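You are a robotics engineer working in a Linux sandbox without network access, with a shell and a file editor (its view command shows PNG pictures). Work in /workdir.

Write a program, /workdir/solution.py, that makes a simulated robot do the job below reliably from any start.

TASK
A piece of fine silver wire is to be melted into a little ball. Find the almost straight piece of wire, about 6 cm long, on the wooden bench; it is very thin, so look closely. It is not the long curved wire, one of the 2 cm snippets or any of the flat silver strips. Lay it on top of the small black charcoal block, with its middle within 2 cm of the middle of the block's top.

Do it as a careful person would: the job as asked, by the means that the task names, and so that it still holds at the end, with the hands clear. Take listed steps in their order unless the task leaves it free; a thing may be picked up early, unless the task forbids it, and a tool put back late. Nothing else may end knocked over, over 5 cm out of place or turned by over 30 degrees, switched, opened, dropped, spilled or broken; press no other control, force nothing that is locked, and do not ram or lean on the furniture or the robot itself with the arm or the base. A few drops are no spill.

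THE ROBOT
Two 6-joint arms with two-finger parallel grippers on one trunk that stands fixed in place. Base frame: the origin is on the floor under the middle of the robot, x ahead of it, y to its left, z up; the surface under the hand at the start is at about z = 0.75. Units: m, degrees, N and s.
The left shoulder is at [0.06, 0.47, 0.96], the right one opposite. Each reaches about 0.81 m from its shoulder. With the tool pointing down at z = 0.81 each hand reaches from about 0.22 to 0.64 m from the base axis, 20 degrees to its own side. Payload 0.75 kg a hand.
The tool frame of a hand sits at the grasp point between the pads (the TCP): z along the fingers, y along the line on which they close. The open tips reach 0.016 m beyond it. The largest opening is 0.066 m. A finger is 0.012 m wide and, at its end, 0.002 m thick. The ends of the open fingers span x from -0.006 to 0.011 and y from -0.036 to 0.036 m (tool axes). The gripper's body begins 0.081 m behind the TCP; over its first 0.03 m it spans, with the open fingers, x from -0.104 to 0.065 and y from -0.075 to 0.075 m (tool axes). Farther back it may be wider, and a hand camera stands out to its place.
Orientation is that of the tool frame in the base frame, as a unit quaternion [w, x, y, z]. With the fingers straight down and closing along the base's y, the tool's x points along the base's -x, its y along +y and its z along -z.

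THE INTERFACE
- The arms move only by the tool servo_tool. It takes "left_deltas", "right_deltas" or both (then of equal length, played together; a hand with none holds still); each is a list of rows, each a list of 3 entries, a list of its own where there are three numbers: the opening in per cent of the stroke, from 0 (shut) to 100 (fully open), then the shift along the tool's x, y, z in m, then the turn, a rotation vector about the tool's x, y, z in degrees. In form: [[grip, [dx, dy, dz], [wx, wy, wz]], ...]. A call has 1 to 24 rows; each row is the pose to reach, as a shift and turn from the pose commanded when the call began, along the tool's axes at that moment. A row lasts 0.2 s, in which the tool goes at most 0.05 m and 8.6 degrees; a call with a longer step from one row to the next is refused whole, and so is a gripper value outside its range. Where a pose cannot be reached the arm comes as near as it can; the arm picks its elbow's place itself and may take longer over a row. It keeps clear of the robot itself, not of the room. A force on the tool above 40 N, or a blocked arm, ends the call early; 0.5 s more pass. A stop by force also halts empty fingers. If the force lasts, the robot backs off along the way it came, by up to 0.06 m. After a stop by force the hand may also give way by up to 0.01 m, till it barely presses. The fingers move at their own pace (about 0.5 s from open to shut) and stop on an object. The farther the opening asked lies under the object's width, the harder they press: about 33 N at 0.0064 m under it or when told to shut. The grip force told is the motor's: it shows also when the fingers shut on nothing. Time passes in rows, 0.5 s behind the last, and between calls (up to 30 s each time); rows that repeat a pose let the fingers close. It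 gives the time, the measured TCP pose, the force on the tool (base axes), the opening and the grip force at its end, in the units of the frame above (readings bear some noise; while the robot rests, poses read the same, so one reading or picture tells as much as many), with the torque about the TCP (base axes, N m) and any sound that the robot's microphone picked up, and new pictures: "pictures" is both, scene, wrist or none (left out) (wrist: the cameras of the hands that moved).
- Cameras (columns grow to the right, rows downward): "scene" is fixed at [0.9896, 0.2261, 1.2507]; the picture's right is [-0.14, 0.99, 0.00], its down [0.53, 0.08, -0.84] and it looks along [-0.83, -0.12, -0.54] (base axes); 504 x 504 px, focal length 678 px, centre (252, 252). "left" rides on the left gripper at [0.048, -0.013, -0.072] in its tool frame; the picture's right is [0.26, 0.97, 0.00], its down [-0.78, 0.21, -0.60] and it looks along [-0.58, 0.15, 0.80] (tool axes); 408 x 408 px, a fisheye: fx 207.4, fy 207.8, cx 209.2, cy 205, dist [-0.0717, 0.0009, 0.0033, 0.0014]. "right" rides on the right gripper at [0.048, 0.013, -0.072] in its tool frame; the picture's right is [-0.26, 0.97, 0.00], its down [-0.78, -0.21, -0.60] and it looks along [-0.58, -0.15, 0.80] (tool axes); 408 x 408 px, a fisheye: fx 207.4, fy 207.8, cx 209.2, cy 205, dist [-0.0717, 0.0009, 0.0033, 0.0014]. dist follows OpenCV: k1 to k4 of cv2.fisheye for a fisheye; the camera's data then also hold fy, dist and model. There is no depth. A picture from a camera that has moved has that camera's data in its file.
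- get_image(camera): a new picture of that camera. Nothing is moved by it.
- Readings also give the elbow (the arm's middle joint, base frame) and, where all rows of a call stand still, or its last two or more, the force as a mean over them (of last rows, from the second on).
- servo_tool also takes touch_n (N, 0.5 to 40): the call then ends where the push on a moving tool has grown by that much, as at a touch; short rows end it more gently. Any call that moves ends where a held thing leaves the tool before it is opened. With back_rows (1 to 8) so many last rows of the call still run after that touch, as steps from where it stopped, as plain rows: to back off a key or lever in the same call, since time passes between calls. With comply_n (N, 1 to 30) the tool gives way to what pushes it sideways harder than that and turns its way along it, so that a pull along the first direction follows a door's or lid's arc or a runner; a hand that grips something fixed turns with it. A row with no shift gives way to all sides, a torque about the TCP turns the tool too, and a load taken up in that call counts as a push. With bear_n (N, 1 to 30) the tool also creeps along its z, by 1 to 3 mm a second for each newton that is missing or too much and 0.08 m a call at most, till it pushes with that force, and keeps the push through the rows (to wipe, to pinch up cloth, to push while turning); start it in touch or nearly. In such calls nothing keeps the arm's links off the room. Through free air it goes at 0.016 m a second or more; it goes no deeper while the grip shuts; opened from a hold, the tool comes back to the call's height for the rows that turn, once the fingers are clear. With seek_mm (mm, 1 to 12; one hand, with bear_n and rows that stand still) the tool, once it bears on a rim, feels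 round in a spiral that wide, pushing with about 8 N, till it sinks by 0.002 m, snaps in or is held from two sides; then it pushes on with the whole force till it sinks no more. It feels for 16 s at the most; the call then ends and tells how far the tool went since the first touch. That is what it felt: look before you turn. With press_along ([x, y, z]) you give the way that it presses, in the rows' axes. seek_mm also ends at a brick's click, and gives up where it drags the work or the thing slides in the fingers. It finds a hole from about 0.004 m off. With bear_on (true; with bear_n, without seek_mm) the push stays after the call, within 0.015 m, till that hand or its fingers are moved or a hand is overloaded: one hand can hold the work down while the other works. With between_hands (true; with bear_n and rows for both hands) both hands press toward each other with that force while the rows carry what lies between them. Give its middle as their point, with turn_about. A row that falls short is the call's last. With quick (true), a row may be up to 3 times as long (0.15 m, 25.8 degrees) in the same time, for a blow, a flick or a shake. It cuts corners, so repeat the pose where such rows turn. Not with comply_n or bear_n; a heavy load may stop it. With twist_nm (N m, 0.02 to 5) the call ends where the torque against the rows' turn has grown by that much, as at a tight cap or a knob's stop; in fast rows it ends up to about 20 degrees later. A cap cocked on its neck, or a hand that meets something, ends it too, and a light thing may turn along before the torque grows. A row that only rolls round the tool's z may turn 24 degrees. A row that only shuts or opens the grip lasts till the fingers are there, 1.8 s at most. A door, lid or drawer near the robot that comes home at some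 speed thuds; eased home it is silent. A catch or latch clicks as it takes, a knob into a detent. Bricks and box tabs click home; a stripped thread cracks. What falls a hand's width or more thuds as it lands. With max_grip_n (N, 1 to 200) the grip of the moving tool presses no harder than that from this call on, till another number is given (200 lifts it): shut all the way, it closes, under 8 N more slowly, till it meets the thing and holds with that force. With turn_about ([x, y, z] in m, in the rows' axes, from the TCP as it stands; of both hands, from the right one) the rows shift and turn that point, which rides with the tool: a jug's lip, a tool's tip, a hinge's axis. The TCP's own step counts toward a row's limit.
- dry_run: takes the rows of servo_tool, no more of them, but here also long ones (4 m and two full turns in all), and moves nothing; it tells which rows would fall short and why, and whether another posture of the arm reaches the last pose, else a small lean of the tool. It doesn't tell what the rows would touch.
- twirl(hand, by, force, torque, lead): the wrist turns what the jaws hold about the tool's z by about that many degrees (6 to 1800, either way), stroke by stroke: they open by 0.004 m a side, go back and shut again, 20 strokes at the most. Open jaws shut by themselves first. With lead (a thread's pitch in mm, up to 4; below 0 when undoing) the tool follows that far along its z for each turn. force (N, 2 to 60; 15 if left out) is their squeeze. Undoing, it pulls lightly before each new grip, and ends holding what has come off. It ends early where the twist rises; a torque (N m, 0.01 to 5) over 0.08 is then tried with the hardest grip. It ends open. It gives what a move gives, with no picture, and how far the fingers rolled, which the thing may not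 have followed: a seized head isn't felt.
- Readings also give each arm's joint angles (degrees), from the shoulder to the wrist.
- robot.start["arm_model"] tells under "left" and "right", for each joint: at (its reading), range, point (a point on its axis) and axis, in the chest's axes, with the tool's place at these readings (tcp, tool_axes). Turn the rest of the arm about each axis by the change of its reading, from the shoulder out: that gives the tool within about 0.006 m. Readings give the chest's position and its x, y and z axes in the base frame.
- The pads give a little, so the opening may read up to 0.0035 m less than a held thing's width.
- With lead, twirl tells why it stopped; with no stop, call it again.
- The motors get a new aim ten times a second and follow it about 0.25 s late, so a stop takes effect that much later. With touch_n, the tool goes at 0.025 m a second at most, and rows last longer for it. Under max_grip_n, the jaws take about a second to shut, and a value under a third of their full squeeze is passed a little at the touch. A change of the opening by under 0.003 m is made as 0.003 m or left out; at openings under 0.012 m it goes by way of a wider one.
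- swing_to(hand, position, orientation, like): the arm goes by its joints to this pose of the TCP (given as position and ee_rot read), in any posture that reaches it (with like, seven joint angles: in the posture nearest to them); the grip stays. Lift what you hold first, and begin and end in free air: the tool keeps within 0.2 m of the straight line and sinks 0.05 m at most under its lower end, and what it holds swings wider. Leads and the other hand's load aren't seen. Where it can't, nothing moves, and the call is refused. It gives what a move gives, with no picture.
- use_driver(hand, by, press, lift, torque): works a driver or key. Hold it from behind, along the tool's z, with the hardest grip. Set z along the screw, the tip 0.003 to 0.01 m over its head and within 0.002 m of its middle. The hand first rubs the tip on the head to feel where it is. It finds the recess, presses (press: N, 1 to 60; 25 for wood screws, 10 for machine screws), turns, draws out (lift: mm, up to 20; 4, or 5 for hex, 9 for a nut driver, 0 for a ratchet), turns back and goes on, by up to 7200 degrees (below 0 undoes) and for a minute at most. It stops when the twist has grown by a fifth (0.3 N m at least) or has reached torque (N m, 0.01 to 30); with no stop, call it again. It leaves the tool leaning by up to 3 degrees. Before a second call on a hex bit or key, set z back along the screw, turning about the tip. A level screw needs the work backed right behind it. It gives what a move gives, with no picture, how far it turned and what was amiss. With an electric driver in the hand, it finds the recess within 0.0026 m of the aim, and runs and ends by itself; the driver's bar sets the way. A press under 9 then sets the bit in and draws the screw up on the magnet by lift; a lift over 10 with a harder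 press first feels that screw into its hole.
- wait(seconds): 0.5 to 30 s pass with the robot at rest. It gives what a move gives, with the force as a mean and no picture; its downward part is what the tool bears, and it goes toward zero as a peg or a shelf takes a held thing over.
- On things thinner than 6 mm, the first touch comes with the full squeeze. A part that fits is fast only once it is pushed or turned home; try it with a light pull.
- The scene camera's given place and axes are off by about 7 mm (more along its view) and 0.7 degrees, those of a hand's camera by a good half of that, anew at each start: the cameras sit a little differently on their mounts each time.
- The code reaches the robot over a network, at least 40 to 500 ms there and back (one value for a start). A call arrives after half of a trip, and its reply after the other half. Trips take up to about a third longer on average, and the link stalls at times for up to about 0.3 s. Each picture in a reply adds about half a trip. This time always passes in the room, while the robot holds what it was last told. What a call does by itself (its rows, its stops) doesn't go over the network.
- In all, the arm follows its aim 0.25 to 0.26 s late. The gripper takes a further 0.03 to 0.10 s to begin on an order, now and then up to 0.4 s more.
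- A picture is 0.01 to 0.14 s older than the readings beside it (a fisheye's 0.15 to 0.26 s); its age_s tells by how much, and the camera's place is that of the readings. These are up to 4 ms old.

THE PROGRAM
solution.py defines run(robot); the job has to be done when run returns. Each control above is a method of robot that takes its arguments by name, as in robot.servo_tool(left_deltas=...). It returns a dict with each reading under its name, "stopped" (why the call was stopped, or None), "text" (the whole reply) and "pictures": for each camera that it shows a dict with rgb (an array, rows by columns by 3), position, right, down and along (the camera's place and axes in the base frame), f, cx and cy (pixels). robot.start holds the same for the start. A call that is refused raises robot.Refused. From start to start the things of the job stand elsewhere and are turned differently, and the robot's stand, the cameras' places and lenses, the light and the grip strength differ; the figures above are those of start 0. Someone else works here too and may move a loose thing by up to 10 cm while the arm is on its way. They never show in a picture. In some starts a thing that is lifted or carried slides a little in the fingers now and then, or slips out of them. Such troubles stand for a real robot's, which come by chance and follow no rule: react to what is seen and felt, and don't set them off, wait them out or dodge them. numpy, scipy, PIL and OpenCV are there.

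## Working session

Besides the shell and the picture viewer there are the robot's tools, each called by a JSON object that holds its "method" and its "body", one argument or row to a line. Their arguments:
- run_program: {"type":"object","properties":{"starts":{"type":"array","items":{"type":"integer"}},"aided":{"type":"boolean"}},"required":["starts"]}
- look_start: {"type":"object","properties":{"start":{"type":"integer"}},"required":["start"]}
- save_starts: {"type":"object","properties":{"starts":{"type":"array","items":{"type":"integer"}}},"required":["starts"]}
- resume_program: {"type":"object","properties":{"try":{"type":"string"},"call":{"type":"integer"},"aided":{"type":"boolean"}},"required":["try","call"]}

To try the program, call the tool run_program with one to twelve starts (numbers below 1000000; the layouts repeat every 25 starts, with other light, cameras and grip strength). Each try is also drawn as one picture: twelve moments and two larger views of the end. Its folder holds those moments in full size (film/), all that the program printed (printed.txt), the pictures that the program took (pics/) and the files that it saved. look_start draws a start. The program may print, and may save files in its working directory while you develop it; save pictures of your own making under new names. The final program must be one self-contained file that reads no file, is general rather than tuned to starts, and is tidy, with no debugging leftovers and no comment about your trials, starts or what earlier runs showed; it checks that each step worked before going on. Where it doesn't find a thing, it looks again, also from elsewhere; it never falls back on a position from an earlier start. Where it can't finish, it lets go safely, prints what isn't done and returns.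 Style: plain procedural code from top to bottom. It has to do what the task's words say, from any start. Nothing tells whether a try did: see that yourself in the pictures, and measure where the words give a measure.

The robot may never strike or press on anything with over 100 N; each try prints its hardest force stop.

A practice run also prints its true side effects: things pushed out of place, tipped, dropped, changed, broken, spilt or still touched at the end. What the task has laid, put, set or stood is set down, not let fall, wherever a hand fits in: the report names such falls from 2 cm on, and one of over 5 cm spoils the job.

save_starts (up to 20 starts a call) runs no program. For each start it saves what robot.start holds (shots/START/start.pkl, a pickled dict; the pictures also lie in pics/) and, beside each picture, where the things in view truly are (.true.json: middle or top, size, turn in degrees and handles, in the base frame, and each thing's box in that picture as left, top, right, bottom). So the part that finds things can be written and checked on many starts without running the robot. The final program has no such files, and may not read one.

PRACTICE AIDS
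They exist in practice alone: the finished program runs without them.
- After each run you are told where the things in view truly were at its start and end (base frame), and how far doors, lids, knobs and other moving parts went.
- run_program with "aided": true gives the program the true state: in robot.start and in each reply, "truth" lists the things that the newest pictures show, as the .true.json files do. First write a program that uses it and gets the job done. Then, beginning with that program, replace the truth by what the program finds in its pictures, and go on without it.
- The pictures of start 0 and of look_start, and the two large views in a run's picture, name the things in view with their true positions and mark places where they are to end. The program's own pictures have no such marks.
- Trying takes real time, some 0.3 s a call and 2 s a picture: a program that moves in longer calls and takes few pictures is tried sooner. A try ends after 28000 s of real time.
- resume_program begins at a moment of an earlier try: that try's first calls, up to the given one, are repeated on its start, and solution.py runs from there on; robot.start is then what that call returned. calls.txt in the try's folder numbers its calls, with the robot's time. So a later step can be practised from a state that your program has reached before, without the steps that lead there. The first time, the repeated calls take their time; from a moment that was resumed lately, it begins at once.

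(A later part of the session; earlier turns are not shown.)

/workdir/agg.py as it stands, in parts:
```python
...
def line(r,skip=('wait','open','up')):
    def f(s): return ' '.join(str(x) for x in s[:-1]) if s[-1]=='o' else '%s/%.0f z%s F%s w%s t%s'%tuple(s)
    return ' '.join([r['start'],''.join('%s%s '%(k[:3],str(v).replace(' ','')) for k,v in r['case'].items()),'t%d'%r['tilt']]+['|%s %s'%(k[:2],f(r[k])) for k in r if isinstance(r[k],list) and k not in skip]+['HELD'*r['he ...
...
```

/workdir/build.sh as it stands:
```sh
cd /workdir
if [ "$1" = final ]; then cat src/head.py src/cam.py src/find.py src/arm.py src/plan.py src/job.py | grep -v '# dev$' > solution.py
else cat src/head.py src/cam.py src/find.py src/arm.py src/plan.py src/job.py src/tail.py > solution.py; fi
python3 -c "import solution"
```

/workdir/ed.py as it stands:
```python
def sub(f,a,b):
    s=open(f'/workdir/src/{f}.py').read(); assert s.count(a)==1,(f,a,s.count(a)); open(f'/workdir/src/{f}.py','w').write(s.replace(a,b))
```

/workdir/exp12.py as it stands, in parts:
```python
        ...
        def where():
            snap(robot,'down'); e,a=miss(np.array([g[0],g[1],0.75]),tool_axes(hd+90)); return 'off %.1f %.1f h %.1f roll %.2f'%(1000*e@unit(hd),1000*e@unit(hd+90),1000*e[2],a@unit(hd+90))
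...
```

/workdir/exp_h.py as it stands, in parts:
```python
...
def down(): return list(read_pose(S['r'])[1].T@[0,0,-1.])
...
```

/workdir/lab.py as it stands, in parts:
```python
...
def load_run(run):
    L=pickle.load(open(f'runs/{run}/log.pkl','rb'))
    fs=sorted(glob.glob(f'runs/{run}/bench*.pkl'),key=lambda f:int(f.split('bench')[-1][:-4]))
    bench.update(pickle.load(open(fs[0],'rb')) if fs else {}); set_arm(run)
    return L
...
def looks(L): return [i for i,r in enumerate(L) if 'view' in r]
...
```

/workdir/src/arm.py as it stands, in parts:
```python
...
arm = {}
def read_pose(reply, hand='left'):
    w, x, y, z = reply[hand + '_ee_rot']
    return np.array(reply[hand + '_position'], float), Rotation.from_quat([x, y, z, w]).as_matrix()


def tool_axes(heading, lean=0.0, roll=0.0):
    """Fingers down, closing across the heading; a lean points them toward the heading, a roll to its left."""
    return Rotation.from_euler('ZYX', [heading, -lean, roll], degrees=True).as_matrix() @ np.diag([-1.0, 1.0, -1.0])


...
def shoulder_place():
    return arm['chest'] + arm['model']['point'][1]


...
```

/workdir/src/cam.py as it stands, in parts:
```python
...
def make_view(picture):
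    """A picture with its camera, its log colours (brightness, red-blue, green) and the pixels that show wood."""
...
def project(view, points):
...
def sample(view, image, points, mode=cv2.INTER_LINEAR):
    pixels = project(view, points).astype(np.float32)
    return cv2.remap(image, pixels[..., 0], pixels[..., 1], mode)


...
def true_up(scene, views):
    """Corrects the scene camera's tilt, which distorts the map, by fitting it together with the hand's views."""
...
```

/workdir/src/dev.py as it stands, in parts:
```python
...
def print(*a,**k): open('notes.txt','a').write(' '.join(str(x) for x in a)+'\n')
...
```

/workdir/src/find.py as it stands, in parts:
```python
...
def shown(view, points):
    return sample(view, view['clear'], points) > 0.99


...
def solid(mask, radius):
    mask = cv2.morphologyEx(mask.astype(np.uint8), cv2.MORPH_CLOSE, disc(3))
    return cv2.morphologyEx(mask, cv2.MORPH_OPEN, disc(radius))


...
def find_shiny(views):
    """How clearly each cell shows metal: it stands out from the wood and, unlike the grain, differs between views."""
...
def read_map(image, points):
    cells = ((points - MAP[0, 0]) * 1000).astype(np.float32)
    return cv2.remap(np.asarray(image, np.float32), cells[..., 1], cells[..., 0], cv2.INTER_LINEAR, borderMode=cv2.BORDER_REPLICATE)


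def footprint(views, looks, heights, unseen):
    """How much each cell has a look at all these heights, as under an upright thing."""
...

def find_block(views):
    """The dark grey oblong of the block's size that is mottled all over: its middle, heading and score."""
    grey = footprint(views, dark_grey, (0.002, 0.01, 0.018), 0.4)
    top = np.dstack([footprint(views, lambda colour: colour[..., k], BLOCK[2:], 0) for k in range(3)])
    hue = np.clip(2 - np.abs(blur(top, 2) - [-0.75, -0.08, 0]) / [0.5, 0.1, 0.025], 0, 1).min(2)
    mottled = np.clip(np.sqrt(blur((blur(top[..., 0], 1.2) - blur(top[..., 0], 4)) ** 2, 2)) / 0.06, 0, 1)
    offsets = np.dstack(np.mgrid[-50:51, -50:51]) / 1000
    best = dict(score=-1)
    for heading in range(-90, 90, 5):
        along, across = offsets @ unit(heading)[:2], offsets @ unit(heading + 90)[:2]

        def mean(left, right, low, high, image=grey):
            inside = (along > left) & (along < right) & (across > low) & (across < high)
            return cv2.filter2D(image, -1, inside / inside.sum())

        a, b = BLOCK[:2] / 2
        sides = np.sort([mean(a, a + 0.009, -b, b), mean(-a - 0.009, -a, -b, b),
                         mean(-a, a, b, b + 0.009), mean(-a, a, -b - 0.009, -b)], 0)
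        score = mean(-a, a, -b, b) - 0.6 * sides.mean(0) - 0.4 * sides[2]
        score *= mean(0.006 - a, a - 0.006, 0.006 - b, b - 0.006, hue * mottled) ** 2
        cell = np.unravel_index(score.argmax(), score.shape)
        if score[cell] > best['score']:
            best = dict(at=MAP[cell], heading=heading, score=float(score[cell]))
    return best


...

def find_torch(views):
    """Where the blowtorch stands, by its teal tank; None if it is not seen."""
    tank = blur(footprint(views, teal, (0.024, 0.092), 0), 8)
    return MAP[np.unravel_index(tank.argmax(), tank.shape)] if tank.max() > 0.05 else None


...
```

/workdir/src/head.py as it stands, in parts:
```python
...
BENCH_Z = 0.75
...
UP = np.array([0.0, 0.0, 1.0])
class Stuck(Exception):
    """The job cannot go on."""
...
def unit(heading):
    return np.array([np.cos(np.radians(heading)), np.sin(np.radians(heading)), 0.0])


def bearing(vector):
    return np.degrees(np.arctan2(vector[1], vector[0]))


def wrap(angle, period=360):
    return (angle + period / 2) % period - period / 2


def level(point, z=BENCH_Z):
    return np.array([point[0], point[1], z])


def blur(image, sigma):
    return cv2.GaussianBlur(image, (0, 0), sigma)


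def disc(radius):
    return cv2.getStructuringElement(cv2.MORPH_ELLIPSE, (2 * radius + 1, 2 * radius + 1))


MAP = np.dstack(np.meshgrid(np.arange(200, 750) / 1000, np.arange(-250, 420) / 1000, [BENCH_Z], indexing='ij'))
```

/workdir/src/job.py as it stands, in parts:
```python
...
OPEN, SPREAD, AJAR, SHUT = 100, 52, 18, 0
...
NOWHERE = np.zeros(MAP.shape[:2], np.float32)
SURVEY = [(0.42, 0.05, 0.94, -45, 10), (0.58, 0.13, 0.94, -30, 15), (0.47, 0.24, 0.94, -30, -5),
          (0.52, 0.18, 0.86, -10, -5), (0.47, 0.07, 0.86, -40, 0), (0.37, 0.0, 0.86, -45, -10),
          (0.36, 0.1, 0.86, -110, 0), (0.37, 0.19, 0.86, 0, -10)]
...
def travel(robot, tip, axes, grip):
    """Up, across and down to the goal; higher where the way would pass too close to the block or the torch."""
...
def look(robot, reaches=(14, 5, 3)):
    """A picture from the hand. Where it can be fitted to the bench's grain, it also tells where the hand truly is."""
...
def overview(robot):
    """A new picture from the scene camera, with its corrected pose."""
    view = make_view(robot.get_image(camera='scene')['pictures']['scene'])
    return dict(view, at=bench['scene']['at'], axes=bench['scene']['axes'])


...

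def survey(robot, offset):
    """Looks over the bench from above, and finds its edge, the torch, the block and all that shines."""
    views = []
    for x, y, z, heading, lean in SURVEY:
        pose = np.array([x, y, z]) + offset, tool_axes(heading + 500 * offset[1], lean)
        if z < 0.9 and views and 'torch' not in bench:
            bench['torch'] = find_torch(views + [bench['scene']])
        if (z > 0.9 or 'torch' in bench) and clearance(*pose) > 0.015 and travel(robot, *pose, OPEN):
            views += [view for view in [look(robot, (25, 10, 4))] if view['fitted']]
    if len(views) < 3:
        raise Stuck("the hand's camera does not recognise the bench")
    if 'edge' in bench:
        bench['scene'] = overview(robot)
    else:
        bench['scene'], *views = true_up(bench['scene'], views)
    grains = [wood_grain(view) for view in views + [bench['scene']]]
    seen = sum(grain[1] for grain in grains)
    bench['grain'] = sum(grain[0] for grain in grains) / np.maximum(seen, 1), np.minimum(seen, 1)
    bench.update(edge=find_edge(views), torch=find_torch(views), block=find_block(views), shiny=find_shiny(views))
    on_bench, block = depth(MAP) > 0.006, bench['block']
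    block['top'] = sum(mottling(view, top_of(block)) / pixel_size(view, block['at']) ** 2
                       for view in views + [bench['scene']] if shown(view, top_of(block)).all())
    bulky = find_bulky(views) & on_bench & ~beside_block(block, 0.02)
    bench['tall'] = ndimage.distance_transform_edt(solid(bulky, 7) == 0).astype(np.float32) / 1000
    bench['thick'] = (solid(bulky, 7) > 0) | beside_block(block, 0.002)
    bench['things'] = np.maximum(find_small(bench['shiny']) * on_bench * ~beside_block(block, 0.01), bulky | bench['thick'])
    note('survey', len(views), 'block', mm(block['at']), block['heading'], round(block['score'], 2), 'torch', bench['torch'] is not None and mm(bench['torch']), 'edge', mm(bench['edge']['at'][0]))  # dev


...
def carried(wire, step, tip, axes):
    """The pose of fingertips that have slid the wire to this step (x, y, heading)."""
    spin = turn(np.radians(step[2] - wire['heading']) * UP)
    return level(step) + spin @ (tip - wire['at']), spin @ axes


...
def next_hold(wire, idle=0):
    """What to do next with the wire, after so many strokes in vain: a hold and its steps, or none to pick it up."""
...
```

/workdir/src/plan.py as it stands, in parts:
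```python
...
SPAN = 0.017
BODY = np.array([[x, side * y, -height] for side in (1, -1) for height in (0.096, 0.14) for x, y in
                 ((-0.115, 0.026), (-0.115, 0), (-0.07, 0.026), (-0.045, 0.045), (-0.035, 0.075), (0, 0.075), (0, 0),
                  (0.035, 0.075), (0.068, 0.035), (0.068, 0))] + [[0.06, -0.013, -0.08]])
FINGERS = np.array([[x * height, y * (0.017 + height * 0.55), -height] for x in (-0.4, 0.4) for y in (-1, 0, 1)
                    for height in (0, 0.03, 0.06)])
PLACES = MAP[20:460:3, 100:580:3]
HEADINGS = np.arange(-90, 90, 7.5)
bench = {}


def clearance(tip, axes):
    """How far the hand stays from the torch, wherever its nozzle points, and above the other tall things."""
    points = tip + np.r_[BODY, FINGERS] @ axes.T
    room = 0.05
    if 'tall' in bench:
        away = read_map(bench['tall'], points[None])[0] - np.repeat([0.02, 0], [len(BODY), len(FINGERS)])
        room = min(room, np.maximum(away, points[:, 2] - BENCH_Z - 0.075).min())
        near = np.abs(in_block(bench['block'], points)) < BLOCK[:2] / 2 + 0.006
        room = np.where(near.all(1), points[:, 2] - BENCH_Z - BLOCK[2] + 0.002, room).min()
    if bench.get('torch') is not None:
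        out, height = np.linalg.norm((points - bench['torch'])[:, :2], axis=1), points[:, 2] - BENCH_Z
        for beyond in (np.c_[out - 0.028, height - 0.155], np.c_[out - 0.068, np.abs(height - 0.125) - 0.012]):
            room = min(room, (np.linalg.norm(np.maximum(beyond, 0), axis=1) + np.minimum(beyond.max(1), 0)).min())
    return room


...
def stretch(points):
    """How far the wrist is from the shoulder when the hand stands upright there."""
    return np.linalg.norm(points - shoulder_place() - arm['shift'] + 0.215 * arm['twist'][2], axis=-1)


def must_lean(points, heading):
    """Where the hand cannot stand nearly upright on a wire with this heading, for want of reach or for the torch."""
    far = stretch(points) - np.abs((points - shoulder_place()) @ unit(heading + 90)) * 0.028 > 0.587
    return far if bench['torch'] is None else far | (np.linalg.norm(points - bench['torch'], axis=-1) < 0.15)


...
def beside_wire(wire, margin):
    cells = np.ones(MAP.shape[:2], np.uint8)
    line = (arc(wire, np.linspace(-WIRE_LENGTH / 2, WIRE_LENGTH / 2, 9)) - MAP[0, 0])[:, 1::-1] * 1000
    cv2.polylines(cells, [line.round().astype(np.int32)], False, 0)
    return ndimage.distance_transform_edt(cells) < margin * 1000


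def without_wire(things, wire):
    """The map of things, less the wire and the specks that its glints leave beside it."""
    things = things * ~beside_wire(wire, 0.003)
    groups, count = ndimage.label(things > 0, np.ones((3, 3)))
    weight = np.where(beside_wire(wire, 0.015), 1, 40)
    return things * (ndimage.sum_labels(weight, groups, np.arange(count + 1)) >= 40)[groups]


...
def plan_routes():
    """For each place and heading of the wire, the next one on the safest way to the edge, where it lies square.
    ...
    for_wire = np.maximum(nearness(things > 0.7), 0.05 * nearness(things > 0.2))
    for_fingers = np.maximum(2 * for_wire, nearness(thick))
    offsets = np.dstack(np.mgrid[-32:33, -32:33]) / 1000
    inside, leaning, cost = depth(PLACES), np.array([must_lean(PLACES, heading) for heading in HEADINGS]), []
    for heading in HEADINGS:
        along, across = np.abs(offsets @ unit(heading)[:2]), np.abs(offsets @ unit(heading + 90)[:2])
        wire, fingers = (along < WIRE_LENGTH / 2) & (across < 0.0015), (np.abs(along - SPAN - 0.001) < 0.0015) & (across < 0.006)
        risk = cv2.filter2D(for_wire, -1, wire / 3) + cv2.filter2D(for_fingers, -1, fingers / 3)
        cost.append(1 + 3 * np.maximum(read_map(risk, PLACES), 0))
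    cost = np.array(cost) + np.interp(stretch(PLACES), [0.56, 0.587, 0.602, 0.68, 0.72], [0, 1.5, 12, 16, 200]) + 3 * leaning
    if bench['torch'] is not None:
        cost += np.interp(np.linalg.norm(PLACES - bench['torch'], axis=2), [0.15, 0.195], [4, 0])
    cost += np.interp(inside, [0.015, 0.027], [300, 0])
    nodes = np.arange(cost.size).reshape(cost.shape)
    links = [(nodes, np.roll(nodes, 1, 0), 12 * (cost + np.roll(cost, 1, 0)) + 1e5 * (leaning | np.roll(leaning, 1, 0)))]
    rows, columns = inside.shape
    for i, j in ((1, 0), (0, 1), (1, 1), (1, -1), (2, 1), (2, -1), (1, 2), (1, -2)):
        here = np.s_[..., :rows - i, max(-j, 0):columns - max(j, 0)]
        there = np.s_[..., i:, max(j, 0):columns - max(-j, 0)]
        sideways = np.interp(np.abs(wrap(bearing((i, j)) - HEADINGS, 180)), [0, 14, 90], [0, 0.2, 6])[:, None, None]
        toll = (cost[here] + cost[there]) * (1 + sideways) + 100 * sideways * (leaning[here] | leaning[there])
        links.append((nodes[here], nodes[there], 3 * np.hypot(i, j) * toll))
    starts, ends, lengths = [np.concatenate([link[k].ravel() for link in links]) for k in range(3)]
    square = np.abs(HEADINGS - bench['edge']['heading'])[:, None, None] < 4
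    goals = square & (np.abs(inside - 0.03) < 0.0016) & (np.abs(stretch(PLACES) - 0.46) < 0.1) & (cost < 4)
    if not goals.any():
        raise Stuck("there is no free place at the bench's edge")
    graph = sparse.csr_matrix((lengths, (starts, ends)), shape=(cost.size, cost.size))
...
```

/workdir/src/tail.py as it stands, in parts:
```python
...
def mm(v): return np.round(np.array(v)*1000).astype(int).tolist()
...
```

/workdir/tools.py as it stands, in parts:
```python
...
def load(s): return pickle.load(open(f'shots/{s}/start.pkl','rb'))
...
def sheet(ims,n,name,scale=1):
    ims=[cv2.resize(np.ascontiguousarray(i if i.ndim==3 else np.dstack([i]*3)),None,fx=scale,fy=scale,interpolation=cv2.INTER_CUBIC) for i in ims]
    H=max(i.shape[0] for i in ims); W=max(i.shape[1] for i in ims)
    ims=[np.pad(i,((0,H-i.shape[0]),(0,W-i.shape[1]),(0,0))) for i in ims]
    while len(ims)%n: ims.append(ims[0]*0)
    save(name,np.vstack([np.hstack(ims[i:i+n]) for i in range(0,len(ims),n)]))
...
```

```bash
cd /workdir; cp -r src src_bak061; cat t20.py; cat > e1.py <<'E'
from ed import sub
sub('head','''    return np.degrees(np.arctan2(vector[1], vector[0]))
''','''    return np.degrees(np.arctan2(vector[..., 1], vector[..., 0]))
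''')
sub('plan',"wrap(bearing((i, j)) - HEADINGS, 180)","wrap(bearing(np.array([i, j])) - HEADINGS, 180)")
sub('find','''def find_block(views):''','''def brass(colour):
    return (colour[..., 0] < -0.7) & (colour[..., 1] > 0.45) & (colour[..., 2] > 0.13 * colour[..., 1])


def steel(colour):
    return (colour[..., 0] > -1) & (colour[..., 1] < -0.12) & (np.abs(colour[..., 2]) < 0.08)


def find_block(views):''')
sub('find','''def find_torch(views):
    """Where the blowtorch stands, by its teal tank; None if it is not seen."""
    tank = blur(footprint(views, teal, (0.024, 0.092), 0), 8)
    return MAP[np.unravel_index(tank.argmax(), tank.shape)] if tank.max() > 0.05 else None
''','''def find_torch(views, scene):
    """Balls (x, y, z, radius) that fill the blowtorch: its teal tank, and its nozzle wherever that may point."""
    tank = blur(footprint(views, teal, (0.024, 0.092), 0), 8)
    if tank.max() < 0.05:
        return np.zeros((0, 4))
    front = MAP[np.unravel_index(tank.argmax(), tank.shape)]
    foot = front + 0.008 * unit(bearing(front - np.mean([view['at'] for view in views], 0)))
    ways = np.array([unit(heading) for heading in range(0, 360, 5)])

    def seen(looks, radii, height):
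        points = foot + np.multiply.outer(radii, ways) + height * UP
        weights = [shown(view, points).all(0) / ((view['at'] - points[0]) ** 2).sum(1) + 1e-6 for view in views + [scene]]
        votes = [sample(view, looks(view['colour']).astype(np.float32), points).mean(0) for view in views + [scene]]
        return np.average(votes, 0, weights)

    neck = ndimage.gaussian_filter1d(seen(brass, [0.022, 0.025], 0.13), 4, mode='wrap')
    nozzle = ndimage.gaussian_filter1d(neck * seen(steel, [0.034, 0.04, 0.046, 0.052], 0.134), 1, mode='wrap')
    return np.array([[*foot + height * UP, 0.02] for height in (0.03, 0.06, 0.085, 0.1, 0.115, 0.133)]
                    + [[*foot + out * way + 0.129 * UP, 0.01] for way in ways[nozzle > 0.7 * nozzle.max() - 0.01]
                       for out in (-0.023, 0.035, 0.053)])
''')
sub('plan','''BODY = np.array([[x, side * y, -height] for side in (1, -1) for height in (0.096, 0.14) for x, y in
                 ((-0.115, 0.026), (-0.115, 0), (-0.07, 0.026), (-0.045, 0.045), (-0.035, 0.075), (0, 0.075), (0, 0),
                  (0.035, 0.075), (0.068, 0.035), (0.068, 0))] + [[0.06, -0.013, -0.08]])
''','''HAND = np.array([[[-0.035, -0.075, -0.14], [0.035, 0.075, -0.096]],  # boxes in tool axes, from the fingertips: the rail,
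                 [[-0.115, -0.026, -0.17], [0, 0.026, -0.096]],  # the housing,
                 [[0, -0.032, -0.14], [0.068, 0.028, -0.078]],  # the camera,
                 [[-0.045, -0.045, -0.25], [0.045, 0.045, -0.096]],  # the wrist
                 [[-0.02, -0.045, -0.096], [0.02, 0.045, 0]]])  # and the fingers
BODY = np.array([low + (high - low) * share / 2 for low, high in HAND[:3] for share in np.ndindex(3, 3, 3)])
''')
sub('plan','''bench = {}


def clearance(tip, axes):
    """How far the hand stays from the torch, wherever its nozzle points, and above the other tall things."""
    points = tip + np.r_[BODY, FINGERS] @ axes.T
    room = 0.05
''','''bench = dict(torch=np.zeros((0, 4)))


def torch_gap(tips, axes):
    """How far the hand stays from the torch, with the fingertips at these places."""
    gap = np.full(tips.shape[:-1], 0.05)
    for ball in bench['torch']:
        beyond = np.abs(((ball[:3] - tips) @ axes)[..., None, :] - HAND.mean(1)) - np.ptp(HAND, axis=1) / 2
        gap = np.minimum(gap, (np.linalg.norm(np.maximum(beyond, 0), axis=-1) + np.minimum(beyond.max(-1), 0)).min(-1) - ball[3])
    return gap


def clearance(tip, axes):
    """How far the hand stays from the torch, and above the block and the other tall things."""
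    points, room = tip + np.r_[BODY, FINGERS] @ axes.T, torch_gap(tip, axes)
''')
sub('plan','''    if bench.get('torch') is not None:
        out, height = np.linalg.norm((points - bench['torch'])[:, :2], axis=1), points[:, 2] - BENCH_Z
        for beyond in (np.c_[out - 0.028, height - 0.155], np.c_[out - 0.068, np.abs(height - 0.125) - 0.012]):
            room = min(room, (np.linalg.norm(np.maximum(beyond, 0), axis=1) + np.minimum(beyond.max(1), 0)).min())
''','')
sub('plan','''def must_lean(points, heading):
    """Where the hand cannot stand nearly upright on a wire with this heading, for want of reach or for the torch."""
    far = stretch(points) - np.abs((points - shoulder_place()) @ unit(heading + 90)) * 0.028 > 0.587
    return far if bench['torch'] is None else far | (np.linalg.norm(points - bench['torch'], axis=-1) < 0.15)
''','''def elbow_room(points, heading):
    """How far from the torch the upright hand can stay on a wire with this heading, turned as the wrist allows."""
    outward = bearing(points - shoulder_place())
    return np.max([np.where(np.abs(wrap(tool - outward)) < 160, torch_gap(points, tool_axes(tool)), -1)
                   for tool in (heading + 90, heading - 90)], 0)


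def must_lean(points, heading):
    """Where the hand cannot stand nearly upright on a wire with this heading, for want of reach or for the torch."""
    far = stretch(points) - np.abs((points - shoulder_place()) @ unit(heading + 90)) * 0.028 > 0.587
    return far | (elbow_room(points, heading) < 0.006)
''')
sub('plan','''        cost.append(1 + 3 * np.maximum(read_map(risk, PLACES), 0))
''','''        cost.append(1 + 3 * np.maximum(read_map(risk, PLACES), 0)
                    + np.interp(elbow_room(PLACES, heading), [-0.04, 0, 0.012, 0.03], [60, 12, 2, 0]))
''')
sub('plan','''    if bench['torch'] is not None:
        cost += np.interp(np.linalg.norm(PLACES - bench['torch'], axis=2), [0.15, 0.195], [4, 0])
''','')
sub('job','''def survey(robot, offset):
    """Looks over the bench from above, and finds its edge, the torch, the block and all that shines."""
    views = []
    for x, y, z, heading, lean in SURVEY:
        pose = np.array([x, y, z]) + offset, tool_axes(heading + 500 * offset[1], lean)
        if z < 0.9 and views and 'torch' not in bench:
            bench['torch'] = find_torch(views + [bench['scene']])
        if (z > 0.9 or 'torch' in bench) and clearance(*pose) > 0.015 and travel(robot, *pose, OPEN):
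            views += [view for view in [look(robot, (25, 10, 4))] if view['fitted']]
    if len(views) < 3:
        raise Stuck("the hand's camera does not recognise the bench")
    if 'edge' in bench:
        bench['scene'] = overview(robot)
    else:
        bench['scene'], *views = true_up(bench['scene'], views)
    grains =''','''def survey(robot, offset):
    """Looks over the bench, first from above the torch and then from lower down."""
    views = []
    for poses in (SURVEY[:3], SURVEY[3:]):
        for x, y, z, heading, lean in poses:
            pose = np.array([x, y, z]) + offset, tool_axes(heading + 500 * offset[1], lean)
            if clearance(*pose) > 0.015 and travel(robot, *pose, OPEN):
                views += [view for view in [look(robot, (25, 10, 4))] if view['fitted']]
        if not views:
            raise Stuck("the hand's camera does not recognise the bench")
        if not len(bench['torch']):
            bench['torch'] = find_torch(views, bench['scene'])
    if 'edge' in bench:
        bench['scene'] = overview(robot)
    else:
        bench['scene'], *views = true_up(bench['scene'], views)
    map_bench(views)


def map_bench(views):
    """Finds the bench's edge, the torch, the block and all that shines."""
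    grains =''')
sub('job',"torch=find_torch(views), block=find_block(views), shiny=find_shiny(views))","torch=find_torch(views, bench['scene']), block=find_block(views),\n                 shiny=find_shiny(views))")
sub('job',"bench['torch'] is not None and mm(bench['torch'])","len(bench['torch']), mm(bench['torch'][:1, :2]), mm(bench['torch'][8::3, :2].mean(0))")
E
python3 e1.py; sh build.sh
```

```text
exec(open('lab.py').read())
rng=np.random.default_rng(0)
def sim(run,follow,show=False):
    L=load_run(run); arm['reply']=L[0]; bench['touched']=NOWHERE; arm['follow']=follow
    ls=open(f'runs/{run}/notes.txt').read().split('\n'); k=[i for i,l in enumerate(ls) if l.startswith('stroke')][0]
    m=re.match(r'\s+look\d* \[(-?\d+), (-?\d+)\] (-?\d+) (-?\d)',ls[k-1])
    w0=dict(at=level([int(m[1])/1000,int(m[2])/1000]),heading=int(m[3]),side=int(m[4])); plan_routes(); res=[]; pic=None
    for trial in range(4):
        wire=w0; n=sh=0; worst=0; tr=[]
        f=1 if trial==0 else follow; arm['follow']=f
        for n in range(70):
            h=next_hold(wire)
            if not h['steps']: break
            s=h['steps'][-1]; st=np.r_[wire['at'][:2],wire['heading']]; tr+=[st]+list(h['steps'])
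            d=np.diff(np.array([st]+list(h['steps']))[:,:2],axis=0)@unit(wire['heading'])[:2]; sh+=d.max()>0.005 and d.min()<-0.005
            if show and trial==0: print(np.round(st*[1000,1000,1]).astype(int),h['grip'],'%.1f'%h['strain'],*[np.round(x*[1000,1000,1]).astype(int).tolist() for x in h['steps']])
            mv=s-st; a=unit(st[2]+mv[2]/2); lat=unit(st[2]+mv[2]/2+90); r=f+(rng.normal()*0.2 if trial else 0)
            wire=dict(wire,at=level(st)+a*(mv@a)*(0.9 if trial else 1)+lat*(mv@lat)*r+level(rng.normal(size=2)*0.0025*(trial>0),0),heading=st[2]+mv[2]*r)
        res.append('%d(%d)'%(n,sh))
        if trial==0:
            res.append('far %.3f'%max([stretch(level(t)) for t in tr if t[1]<0.03 and t[0]<0.47]+[0])); res.append('torch %.3f'%min(np.linalg.norm(level(t)-bench['torch']) for t in tr[len(tr)//3:]))
            im=(np.dstack([bench['things'],bench['things'],np.maximum(bench['thick'],0)])*255).astype('u1').copy()
            px=lambda p:(int(round((p[1]+.25)*1000)),int(round((p[0]-.2)*1000)))
            for x,y,hh in tr:
                p=level([x,y]); cv2.line(im,px(p-.029*unit(hh)),px(p+.029*unit(hh)),(0,200,0),1)
            pic=im[30:400,150:530][::-1,::-1]
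    print(run,res,flush=True); return pic
runs=sys.argv[1:]
pics=[sim(r,0.5,len(runs)==1) for r in runs]
pics+=[pics[0]*0]*(-len(pics)%4)
cv2.imwrite('o.png',np.vstack([np.hstack(pics[i:i+4]) for i in range(0,len(pics),4)])[...,::-1])
```

```bash
cd /workdir; cat > e1.py <<'E'
from ed import sub
sub('plan','''def must_lean(points, heading):
    """Where the hand cannot stand nearly upright on a wire with this heading, for want of reach or for the torch."""
    far = stretch(points) - np.abs((points - shoulder_place()) @ unit(heading + 90)) * 0.028 > 0.587
    return far | (elbow_room(points, heading) < 0.006)
''','''def must_lean(points, heading):
    """Where the hand cannot stand nearly upright on a wire with this heading, for want of reach or for the torch."""
    far = stretch(points) - np.abs((points - shoulder_place()) @ unit(heading + 90)) * 0.028 > 0.587
    return far | (elbow_room(points, heading) < 0.006)
''')
sub('plan','''    gap = np.full(tips.shape[:-1], 0.05)
    for ball in bench['torch']:
        beyond = np.abs(((ball[:3] - tips) @ axes)[..., None, :] - HAND.mean(1)) - np.ptp(HAND, axis=1) / 2
        gap = np.minimum(gap, (np.linalg.norm(np.maximum(beyond, 0), axis=-1) + np.minimum(beyond.max(-1), 0)).min(-1) - ball[3])
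    return gap
''','''    balls, gap = bench['torch'], np.full(tips.shape[:-1], 0.05)
    near = (np.linalg.norm(balls[:1, :2] - tips[..., None, :2], axis=-1) < 0.24).any(-1)
    if near.any():
        local = (balls[:, :3] - tips[near][:, None]) @ axes
        beyond = np.array([np.maximum(low - local, local - high).T for low, high in HAND])
        outside = np.linalg.norm(np.maximum(beyond, 0), axis=1) + np.minimum(beyond.max(1), 0)
        gap[near] = np.minimum((outside - balls[:, 3:]).min((0, 1)), 0.05)
    return gap
''')
E
python3 e1.py; cat > mkset3.py <<'E'
exec(open('lab.py').read())
from multiprocessing import Pool
import re
def mm(v): return 0
ds={}
for d in sorted(glob.glob('runs/0[4-9]*')):
    if 'runs/062'>d>='runs/049' and glob.glob(d+'/bench*.pkl'): ds[int(d.split('start')[1])]=d[5:]
def one(n):
    run=ds[n]; bench.clear(); L=load_run(run); bench.clear()
    n,scene,views,B=pickle.load(open(f'tmp/s2_{n}.pkl','rb')); bench['scene']=scene; map_bench(views)
    ls=open(f'runs/{run}/notes.txt').read().split('\n'); k=[i for i,l in enumerate(ls) if l.startswith('stroke')][0]
    m=re.match(r'\s+look\d* \[(-?\d+), (-?\d+)\] (-?\d+) (-?\d)',ls[k-1])
    w=dict(at=level([int(m[1])/1000,int(m[2])/1000]),heading=int(m[3]),side=int(m[4]))
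    raw=bench['things']; things=without_wire(raw,w); touched=(things>0.7)&beside_wire(w,0.004)
    bench.update(things=things,raw=raw,touched=cv2.dilate(touched.astype(np.uint8),disc(4)))
    pickle.dump((dict(arm),{k:v for k,v in bench.items() if k not in('scene','grain')},w),open(f'tmp/b_{n}.pkl','wb'))
    return n,len(bench['torch']),np.round(bench['torch'][0,:2],3),np.round(bench['torch'][8::3,:2].mean(0),3)
with Pool(2) as p:
    for r in p.map(one,[int(a) for a in sys.argv[1:]] or sorted(ds)): print(r)
E
time python3 mkset3.py
cat > t20.py <<'E'
exec(open('lab.py').read())
rng=np.random.default_rng(0)
def getb(n):
    a,b,w=pickle.load(open(f'tmp/b_{n}.pkl','rb')); arm.update(a); bench.clear(); bench.update(b)
    arm['reply']=dict(left_position=[0.45,0.1,0.86],left_ee_rot=[0,0,1,0]); arm['follow']=0.6
    return w
def sim(n,follow,show=False):
    w0=getb(n); bench['touched']=NOWHERE
    t0=time.time(); plan_routes(); res=['%.0fs'%(time.time()-t0)]; pic=None
    for trial in range(4):
        wire=w0; k=sh=0; worst=0; tr=[]; room=1
        f=1 if trial==0 else follow; arm['follow']=f
        for k in range(70):
            h=next_hold(wire)
            if not h['steps']: break
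            s=h['steps'][-1]; st=np.r_[wire['at'][:2],wire['heading']]; tr+=[st]+list(h['steps'])
            c=min(float(clearance(*p)) for p in [(h['tip'],h['axes'])]+[carried(wire,x,h['tip'],h['axes']) for x in h['steps']]); room=min(room,c); worst=max(worst,h['strain'])
            d=np.diff(np.array([st]+list(h['steps']))[:,:2],axis=0)@unit(wire['heading'])[:2]; sh+=d.max()>0.005 and d.min()<-0.005
            if show and trial==0: print(np.round(st*[1000,1000,1]).astype(int),h['grip'],'tool %d lean %d room %d strain %.1f'%(bearing(-h['axes'][:,0]),np.degrees(np.arccos(-h['axes'][2,2])),c*1000,h['strain']),np.round(s*[1000,1000,1]).astype(int).tolist())
            mv=s-st; a=unit(st[2]+mv[2]/2); lat=unit(st[2]+mv[2]/2+90); r=f+(rng.normal()*0.2 if trial else 0)
            wire=dict(wire,at=level(st)+a*(mv@a)*(0.9 if trial else 1)+lat*(mv@lat)*r+level(rng.normal(size=2)*0.0025*(trial>0),0),heading=st[2]+mv[2]*r)
        res.append('%d(%d) room %d strain %.0f'%(k,sh,room*1000,worst))
        if trial==0:
            im=(np.dstack([bench['things'],bench['things'],np.maximum(bench['thick'],0)])*255).astype('u1').copy()
            px=lambda p:(int(round((p[1]+.25)*1000)),int(round((p[0]-.2)*1000)))
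            for x,y,hh in tr:
                p=level([x,y]); cv2.line(im,px(p-.029*unit(hh)),px(p+.029*unit(hh)),(0,200,0),1)
            for b in bench['torch'][5:]: cv2.circle(im,px(b),int(b[3]*1000),(255,0,0),1)
            pic=im[30:430,150:530][::-1,::-1]
    print(n,res,flush=True); return pic
if __name__=='__main__':
    from multiprocessing import Pool
    runs=sys.argv[1:]
    with Pool(2) as p: pics=p.starmap(sim,[(r,0.5,len(runs)==1) for r in runs])
    sheet(pics,min(4,len(pics)),'o.png')
E
time python3 t20.py 22; python3 t20.py 84
```

```text
(0, 18, array([ 0.58 , -0.076]), array([ 0.578, -0.024]))
(8, 18, array([ 0.591, -0.082]), array([ 0.594, -0.029]))
(9, 15, array([ 0.586, -0.033]), array([0.595, 0.019]))
(10, 18, array([ 0.588, -0.02 ]), array([0.59 , 0.033]))
(11, 18, array([ 0.587, -0.071]), array([ 0.585, -0.018]))
(12, 18, array([ 0.6  , -0.029]), array([0.602, 0.024]))
(15, 18, array([0.582, 0.024]), array([0.579, 0.076]))
(16, 18, array([0.58 , 0.029]), array([0.586, 0.082]))
(17, 15, array([ 0.583, -0.028]), array([0.583, 0.025]))
(18, 21, array([0.593, 0.021]), array([0.6  , 0.072]))
(19, 18, array([ 0.651, -0.024]), array([0.648, 0.028]))
(20, 18, array([ 0.584, -0.022]), array([0.582, 0.03 ]))
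(21, 18, array([0.598, 0.021]), array([0.6  , 0.073]))
(22, 15, array([0.586, 0.031]), array([0.586, 0.084]))
(23, 21, array([ 0.64 , -0.019]), array([0.644, 0.033]))
(24, 18, array([ 0.593, -0.021]), array([0.595, 0.032]))
(30, 18, array([ 0.588, -0.024]), array([0.586, 0.029]))
(31, 18, array([ 0.585, -0.076]), array([ 0.588, -0.023]))
(32, 15, array([0.581, 0.024]), array([0.581, 0.077]))
(33, 15, array([ 0.592, -0.076]), array([ 0.592, -0.023]))
(34, 18, array([ 0.584, -0.02 ]), array([0.586, 0.032]))
(35, 24, array([ 0.591, -0.018]), array([0.593, 0.034]))
(37, 15, array([ 0.585, -0.026]), array([0.589, 0.026]))
(58, 18, array([ 0.596, -0.077]), array([ 0.593, -0.024]))
(59, 21, array([ 0.584, -0.016]), array([0.584, 0.036]))
(84, 15, array([ 0.583, -0.017]), array([0.588, 0.035]))
(133, 18, array([ 0.589, -0.076]), array([ 0.587, -0.023]))
[515  41 -66] 0 tool 24 lean 23 room 22 strain 0.9 [500, 71, -66]
[500  71 -66] 52 tool -156 lean 1 room 12 strain 3.3 [480, 107, -74]
[480 107 -74] 52 tool 16 lean 0 room 22 strain 0.1 [477, 113, -96]
[477 113 -96] 52 tool 174 lean 0 room 32 strain 2.0 [467, 92, -108]
[ 467   92 -108] 52 tool -18 lean 1 room 4 strain 1.9 [451, 72, -112]
[ 451   72 -112] 52 tool -22 lean 0 room 10 strain 1.1 [434, 55, -116]
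[ 434   55 -116] 52 tool -25 lean 0 room 21 strain 0.2 [418, 39, -135]
[ 418   39 -135] 52 tool -45 lean 0 room 21 strain 0.1 [382, 18, -165]
[ 382   18 -165] 52 tool -75 lean 0 room 21 strain 0.2 [340, 18, -180]
[ 340   18 -180] 52 tool -89 lean 0 room 21 strain 0.2 [295, 18, -180]
[ 295   18 -180] 52 tool -89 lean 0 room 21 strain 0.2 [280, 18, -180]
[ 280   18 -180] 0 tool -89 lean 0 room 21 strain 0.2 [259, 18, -180]
84 ['7s', '12(5) room 4 strain 3', '26(16) room 3 strain 2', '30(23) room 2 strain 2', '25(16) room 1 strain 2']
real	3m6.362s
user	5m26.150s
sys	0m5.944s
/workdir/t20.py:19: RuntimeWarning: invalid value encountered in arccos
  if show and trial==0: print(np.round(st*[1000,1000,1]).astype(int),h['grip'],'tool %d lean %d room %d strain %.1f'%(bearing(-h['axes'][:,0]),np.degrees(np.arccos(-h['axes'][2,2])),c*1000,h['strain']),np.round(s*[1000,1000,1]).astype(int).tolist())
multiprocessing.pool.RemoteTraceback: 
"""
Traceback (most recent call last):
  File "/workdir/t20.py", line 19, in sim
    if show and trial==0: print(np.round(st*[1000,1000,1]).astype(int),h['grip'],'tool %d lean %d room %d strain %.1f'%(bearing(-h['axes'][:,0]),np.degrees(np.arccos(-h['axes'][2,2])),c*1000,h['strain']),np.round(s*[1000,1000,1]).astype(int).tolist())
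                                                                                 ~~~~~~~~~~~~~~~~~~~~~~~~~~~~~~~~~~~~~^~~~~~~~~~~~~~~~~~~~~~~~~~~~~~~~~~~~~~~~~~~~~~~~~~~~~~~~~~~~~~~~~~~~~~~~~~~~~~~~~~~~~
ValueError: cannot convert float NaN to integer
"""

The above exception was the direct cause of the following exception:

Traceback (most recent call last):
  File "/workdir/t20.py", line 34, in <module>
    with Pool(2) as p: pics=p.starmap(sim,[(r,0.5,len(runs)==1) for r in runs])
                            ~~~~~~~~~^^^^^^^^^^^^^^^^^^^^^^^^^^^^^^^^^^^^^^^^^^
ValueError: cannot convert float NaN to integer

real	0m8.358s
user	0m6.494s
sys	0m1.620s
```

```bash
cd /workdir; cat > e1.py <<'E'
from ed import sub
sub('plan',"np.interp(clearance(tip, axes), [-0.05, 0.003, 0.02], [18, 1.7, 0]) + np.interp(roll","np.interp(clearance(tip, axes), [-0.05, 0, 0.008, 0.02], [30, 7, 2.5, 0]) + np.interp(roll")
sub('plan',"[-0.04, 0, 0.012, 0.03], [60, 12, 2, 0]","[-0.04, 0, 0.015, 0.035], [60, 15, 2, 0]")
E
python3 e1.py; sed -i 's/np.arccos(-h\[.axes.\]\[2,2\])/np.arccos(min(1,-h["axes"][2,2]))/' t20.py; python3 t20.py 22; python3 t20.py 22 84 9 20 24 16 19 0
```

```text
[512 210 -66] 52 tool 24 lean 0 room 21 strain 0.1 [520, 195, -82]
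[520 195 -82] 52 tool 7 lean 0 room 13 strain 1.7 [519, 155, -105]
[ 519  155 -105] 52 tool 165 lean 3 room 4 strain 7.4 [513, 131, -105]
[ 513  131 -105] 0 tool -14 lean 15 room 10 strain 2.7 [505, 101, -105]
[ 505  101 -105] 0 tool 165 lean 24 room 7 strain 6.6 [494, 73, -105]
[ 494   73 -105] 0 tool 165 lean 1 room 5 strain 7.2 [487, 57, -105]
[ 487   57 -105] 52 tool 165 lean 3 room 7 strain 7.4 [477, 58, -105]
[ 477   58 -105] 52 tool 165 lean 3 room 7 strain 6.7 [467, 49, -104]
[ 467   49 -104] 52 tool 166 lean 3 room 7 strain 6.2 [462, 46, -92]
[462  46 -92] 52 tool 178 lean 3 room 7 strain 4.6 [456, 58, -76]
[456  58 -76] 52 tool -166 lean 1 room 10 strain 2.9 [451, 69, -45]
[451  69 -45] 52 tool 45 lean 0 room 21 strain 0.1 [451, 69, -15]
[451  69 -15] 52 tool 75 lean 0 room 21 strain 0.2 [409, 69, 0]
[409  69   0] 52 tool -89 lean 0 room 21 strain 0.2 [364, 69, 0]
[364  69   0] 52 tool -89 lean 0 room 21 strain 0.2 [319, 69, 0]
[319  69   0] 52 tool -89 lean 0 room 21 strain 0.2 [280, 69, 0]
[280  69   0] 0 tool -89 lean 0 room 21 strain 0.2 [261, 69, 0]
22 ['7s', '17(7) room 4 strain 7', '40(28) room 3 strain 9', '36(26) room 4 strain 8', '44(33) room 4 strain 9']
84 ['6s', '12(7) room 12 strain 4', '28(18) room 16 strain 2', '32(25) room 12 strain 2', '27(20) room 12 strain 2']
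22 ['7s', '17(7) room 4 strain 7', '40(28) room 3 strain 9', '36(26) room 4 strain 8', '44(33) room 4 strain 9']
9 ['7s', '13(5) room 13 strain 2', '28(19) room 11 strain 2', '22(13) room 13 strain 2', '25(18) room 12 strain 2']
20 ['8s', '10(4) room 15 strain 1', '22(14) room 13 strain 2', '19(13) room 17 strain 1', '19(13) room 14 strain 2']
24 ['7s', '5(2) room 50 strain 0', '9(6) room 50 strain 0', '10(8) room 50 strain 0', '8(6) room 50 strain 0']
16 ['8s', '5(2) room 50 strain 0', '9(6) room 50 strain 0', '9(6) room 50 strain 0', '9(6) room 50 strain 0']
19 ['7s', '4(2) room 50 strain 0', '8(6) room 50 strain 0', '7(5) room 50 strain 0', '9(7) room 50 strain 0']
0 ['7s', '12(3) room 13 strain 2', '23(14) room 13 strain 2', '23(14) room 13 strain 3', '20(10) room 13 strain 3']
```

View /workdir/o.png

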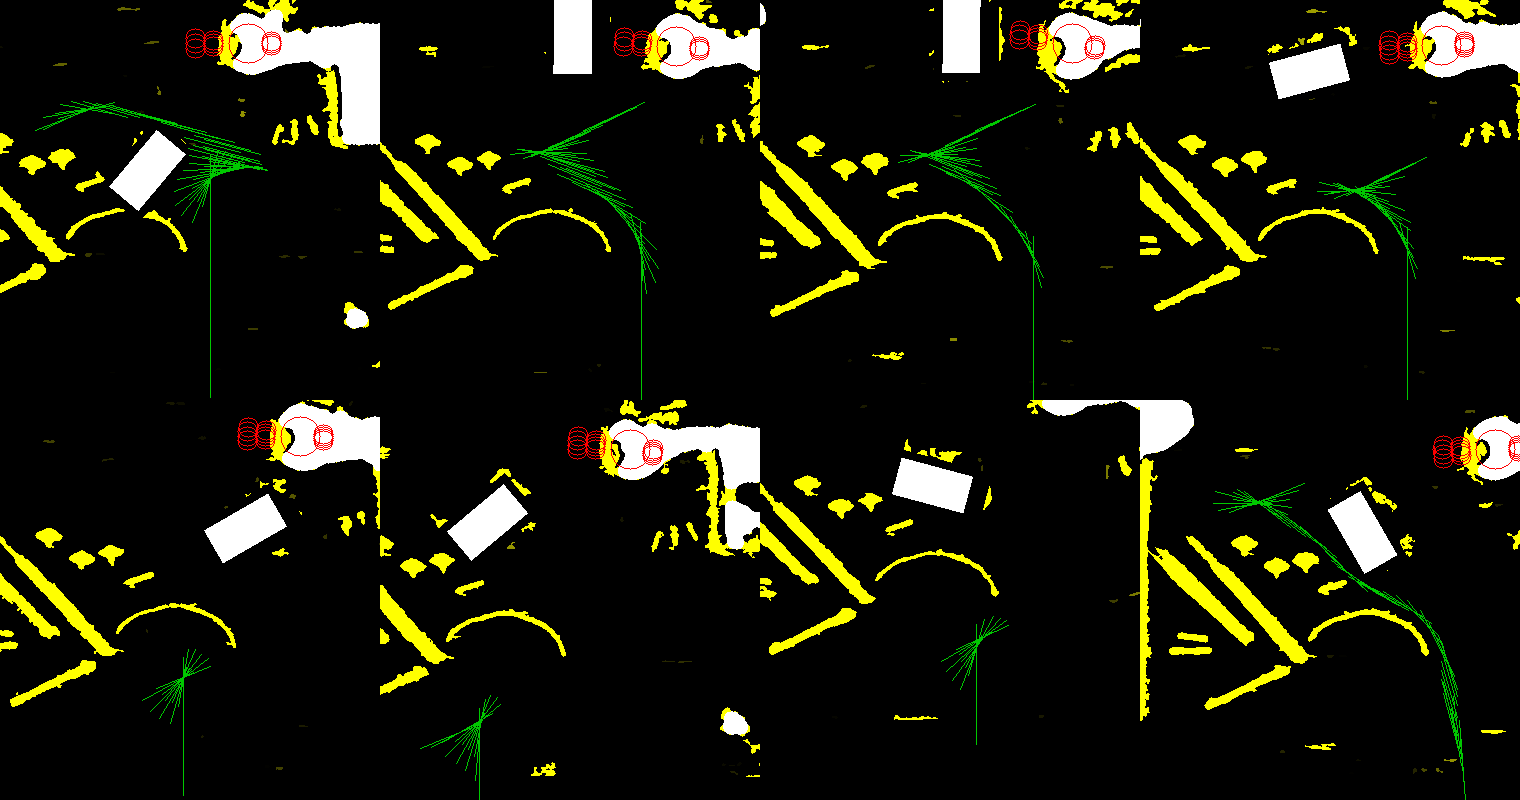

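```bash
cd /workdir; cat > e1.py <<'E'
from ed import sub
sub('job','''    bench['tall'] = ndimage.distance_transform_edt(solid(bulky, 7) == 0).astype(np.float32) / 1000
''','''    round_torch = (np.linalg.norm(MAP[..., None, :2] - bench['torch'][:1, :2], axis=3) < 0.06).any(2)
    bench['tall'] = ndimage.distance_transform_edt((solid(bulky, 7) == 0) | round_torch).astype(np.float32) / 1000
''')
E
python3 e1.py; python3 mkset3.py 22 84 9 34 59;  python3 t20.py 22; python3 t20.py 84;  python3 t20.py 34
```

```text
(22, 15, array([0.586, 0.031]), array([0.586, 0.084]))
(84, 15, array([ 0.583, -0.017]), array([0.588, 0.035]))
(9, 15, array([ 0.586, -0.033]), array([0.595, 0.019]))
(34, 18, array([ 0.584, -0.02 ]), array([0.586, 0.032]))
(59, 21, array([ 0.584, -0.016]), array([0.584, 0.036]))
[512 210 -66] 52 tool 24 lean 0 room 21 strain 0.1 [520, 195, -82]
[520 195 -82] 52 tool 7 lean 0 room 13 strain 1.7 [519, 155, -105]
[ 519  155 -105] 52 tool 165 lean 3 room 4 strain 7.4 [513, 131, -105]
[ 513  131 -105] 0 tool -14 lean 15 room 10 strain 2.7 [505, 101, -105]
[ 505  101 -105] 0 tool 165 lean 24 room 7 strain 6.6 [494, 73, -105]
[ 494   73 -105] 0 tool 165 lean 1 room 5 strain 6.5 [487, 57, -105]
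[ 487   57 -105] 52 tool 165 lean 1 room 12 strain 4.2 [477, 58, -105]
[ 477   58 -105] 52 tool 165 lean 1 room 12 strain 4.1 [467, 49, -104]
[ 467   49 -104] 52 tool 166 lean 0 room 13 strain 2.4 [462, 46, -92]
[462  46 -92] 52 tool 178 lean 0 room 13 strain 2.2 [456, 58, -76]
[456  58 -76] 52 tool -166 lean 0 room 13 strain 2.1 [451, 69, -45]
[451  69 -45] 52 tool 45 lean 0 room 35 strain 0.1 [451, 69, -15]
[451  69 -15] 52 tool 75 lean 0 room 38 strain 0.2 [409, 69, 0]
[409  69   0] 52 tool -89 lean 0 room 21 strain 0.2 [364, 69, 0]
[364  69   0] 52 tool -89 lean 0 room 21 strain 0.2 [319, 69, 0]
[319  69   0] 52 tool -89 lean 0 room 21 strain 0.2 [280, 69, 0]
[280  69   0] 0 tool -89 lean 0 room 21 strain 0.2 [261, 69, 0]
22 ['7s', '17(7) room 4 strain 7', '40(28) room 3 strain 9', '36(26) room 4 strain 7', '44(33) room 4 strain 9']
[515  41 -66] 0 tool 24 lean 23 room 22 strain 0.9 [500, 71, -66]
[500  71 -66] 52 tool -156 lean 1 room 12 strain 4.0 [480, 109, -72]
[480 109 -72] 52 tool 18 lean 0 room 26 strain 0.0 [477, 113, -96]
[477 113 -96] 52 tool 174 lean 0 room 40 strain 2.0 [467, 92, -108]
[ 467   92 -108] 52 tool 162 lean 0 room 48 strain 2.1 [451, 72, -112]
[ 451   72 -112] 52 tool -22 lean 1 room 12 strain 1.8 [433, 54, -112]
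[ 433   54 -112] 52 tool -22 lean 0 room 22 strain 0.1 [419, 40, -130]
[ 419   40 -130] 52 tool -40 lean 0 room 21 strain 0.2 [394, 24, -150]
[ 394   24 -150] 52 tool -59 lean 0 room 21 strain 0.2 [378, 18, -178]
[ 378   18 -178] 52 tool -88 lean 0 room 21 strain 0.2 [334, 18, -180]
[ 334   18 -180] 52 tool -89 lean 0 room 21 strain 0.2 [289, 18, -180]
[ 289   18 -180] 0 tool -89 lean 0 room 21 strain 0.2 [259, 18, -180]
84 ['8s', '12(7) room 12 strain 4', '28(18) room 16 strain 2', '32(25) room 12 strain 2', '27(20) room 12 strain 2']
[516  40 -66] 0 tool 24 lean 23 room 19 strain 1.0 [503, 68, -66]
[503  68 -66] 0 tool 24 lean 7 room 19 strain 0.4 [491, 92, -66]
[491  92 -66] 52 tool 24 lean 1 room 17 strain 1.1 [481, 111, -82]
[481 111 -82] 52 tool -172 lean 0 room 36 strain 1.7 [477, 104, -104]
[ 477  104 -104] 52 tool 166 lean 0 room 39 strain 2.2 [465, 86, -111]
[ 465   86 -111] 52 tool 158 lean 0 room 46 strain 2.2 [451, 72, -112]
[ 451   72 -112] 52 tool 157 lean 0 room 50 strain 2.2 [433, 54, -112]
[ 433   54 -112] 52 tool -22 lean 0 room 18 strain 0.4 [420, 41, -134]
[ 420   41 -134] 52 tool -43 lean 0 room 28 strain 0.1 [383, 17, -154]
[ 383   17 -154] 52 tool -64 lean 0 room 21 strain 0.2 [364, 15, -180]
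[ 364   15 -180] 52 tool -89 lean 0 room 21 strain 0.2 [319, 15, -180]
[ 319   15 -180] 52 tool -89 lean 0 room 21 strain 0.2 [280, 15, -180]
[ 280   15 -180] 0 tool -89 lean 0 room 21 strain 0.2 [259, 15, -180]
34 ['8s', '13(7) room 17 strain 2', '24(16) room 15 strain 2', '23(15) room 13 strain 2', '34(26) room 11 strain 2']
```

```bash
cd /workdir; cat > t39.py <<'E'
exec(open('lab.py').read())
c=[]
for run in ('061_start22','061_start20','061_start133','061_start15','061_start16','061_start21','061_start19','061_start23','061_start24','060_start32','060_start31'):
    L=load_run(run); last=None; cal=None
    for i,r in enumerate(L):
        if 'left_position' in r: last=r
        if 'view' in r:
            p,R,g,t=r['pose']; v=make_view(r['pictures']['left']); tw=r['view']['axes']@v['axes'].T; tip=p+R@t
            cal=(tw,r['view']['at']+tw@(tip-v['at'])-tip,t)
        if i>50 and 'scene' in r.get('pictures',{}) and cal:
            p,R=read_pose(last); tip=p+R@cal[2]+cal[1]; A=cal[0]@R
            pic=r['pictures']['scene']; d=np.array(pic['position'])-(tip-0.12*A[:,2]); d/=np.linalg.norm(d)
            v=dict(at=np.array(pic['position']),axes=np.array([pic['right'],pic['down'],pic['along']]).T,f=np.array([pic['f']]*2),c=np.array([pic['cx'],pic['cy']]),dist=None)
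            px=project(v,tip-0.14*A[:,2])
            if 60<px[0]<444 and 40<px[1]<460: c.append((abs(d@A[:,1]),abs(d@A[:,0]),run,i,tip,A,pic))
ims=[]
for key,ax in ((0,0),(1,1)):
    seen=set()
    for e in sorted(c,key=lambda e:-e[key]):
        if e[2] in seen or len(seen)>=3: continue
        seen.add(e[2]); _,_,run,i,tip,A,pic=e; v=make_view(pic); print(run,i,e[key])
        x,z=np.meshgrid(np.arange(-130,130,0.5)/1000,np.arange(230,-10,-0.5)/1000)
        P=tip+x[...,None]*A[:,ax]-z[...,None]*A[:,2]
        im=(255*(sample(v,v['rgb'],P,cv2.INTER_CUBIC)/255.)**0.5).astype('u1').copy()
        for lo,hi in HAND: cv2.rectangle(im,(int(260+2000*lo[ax]),int(460+2000*lo[2])),(int(260+2000*hi[ax]),int(460+2000*hi[2])),(255,0,0),1)
        ims.append(im)
sheet(ims,3,'o.png')
E
python3 t39.py
```

```text
061_start20 74 0.8945157395788782
060_start31 120 0.8321462586815781
061_start16 173 0.8272254035820893
061_start20 138 0.8151444274365076
061_start16 53 0.810076414636215
060_start31 52 0.7808355076196476
```

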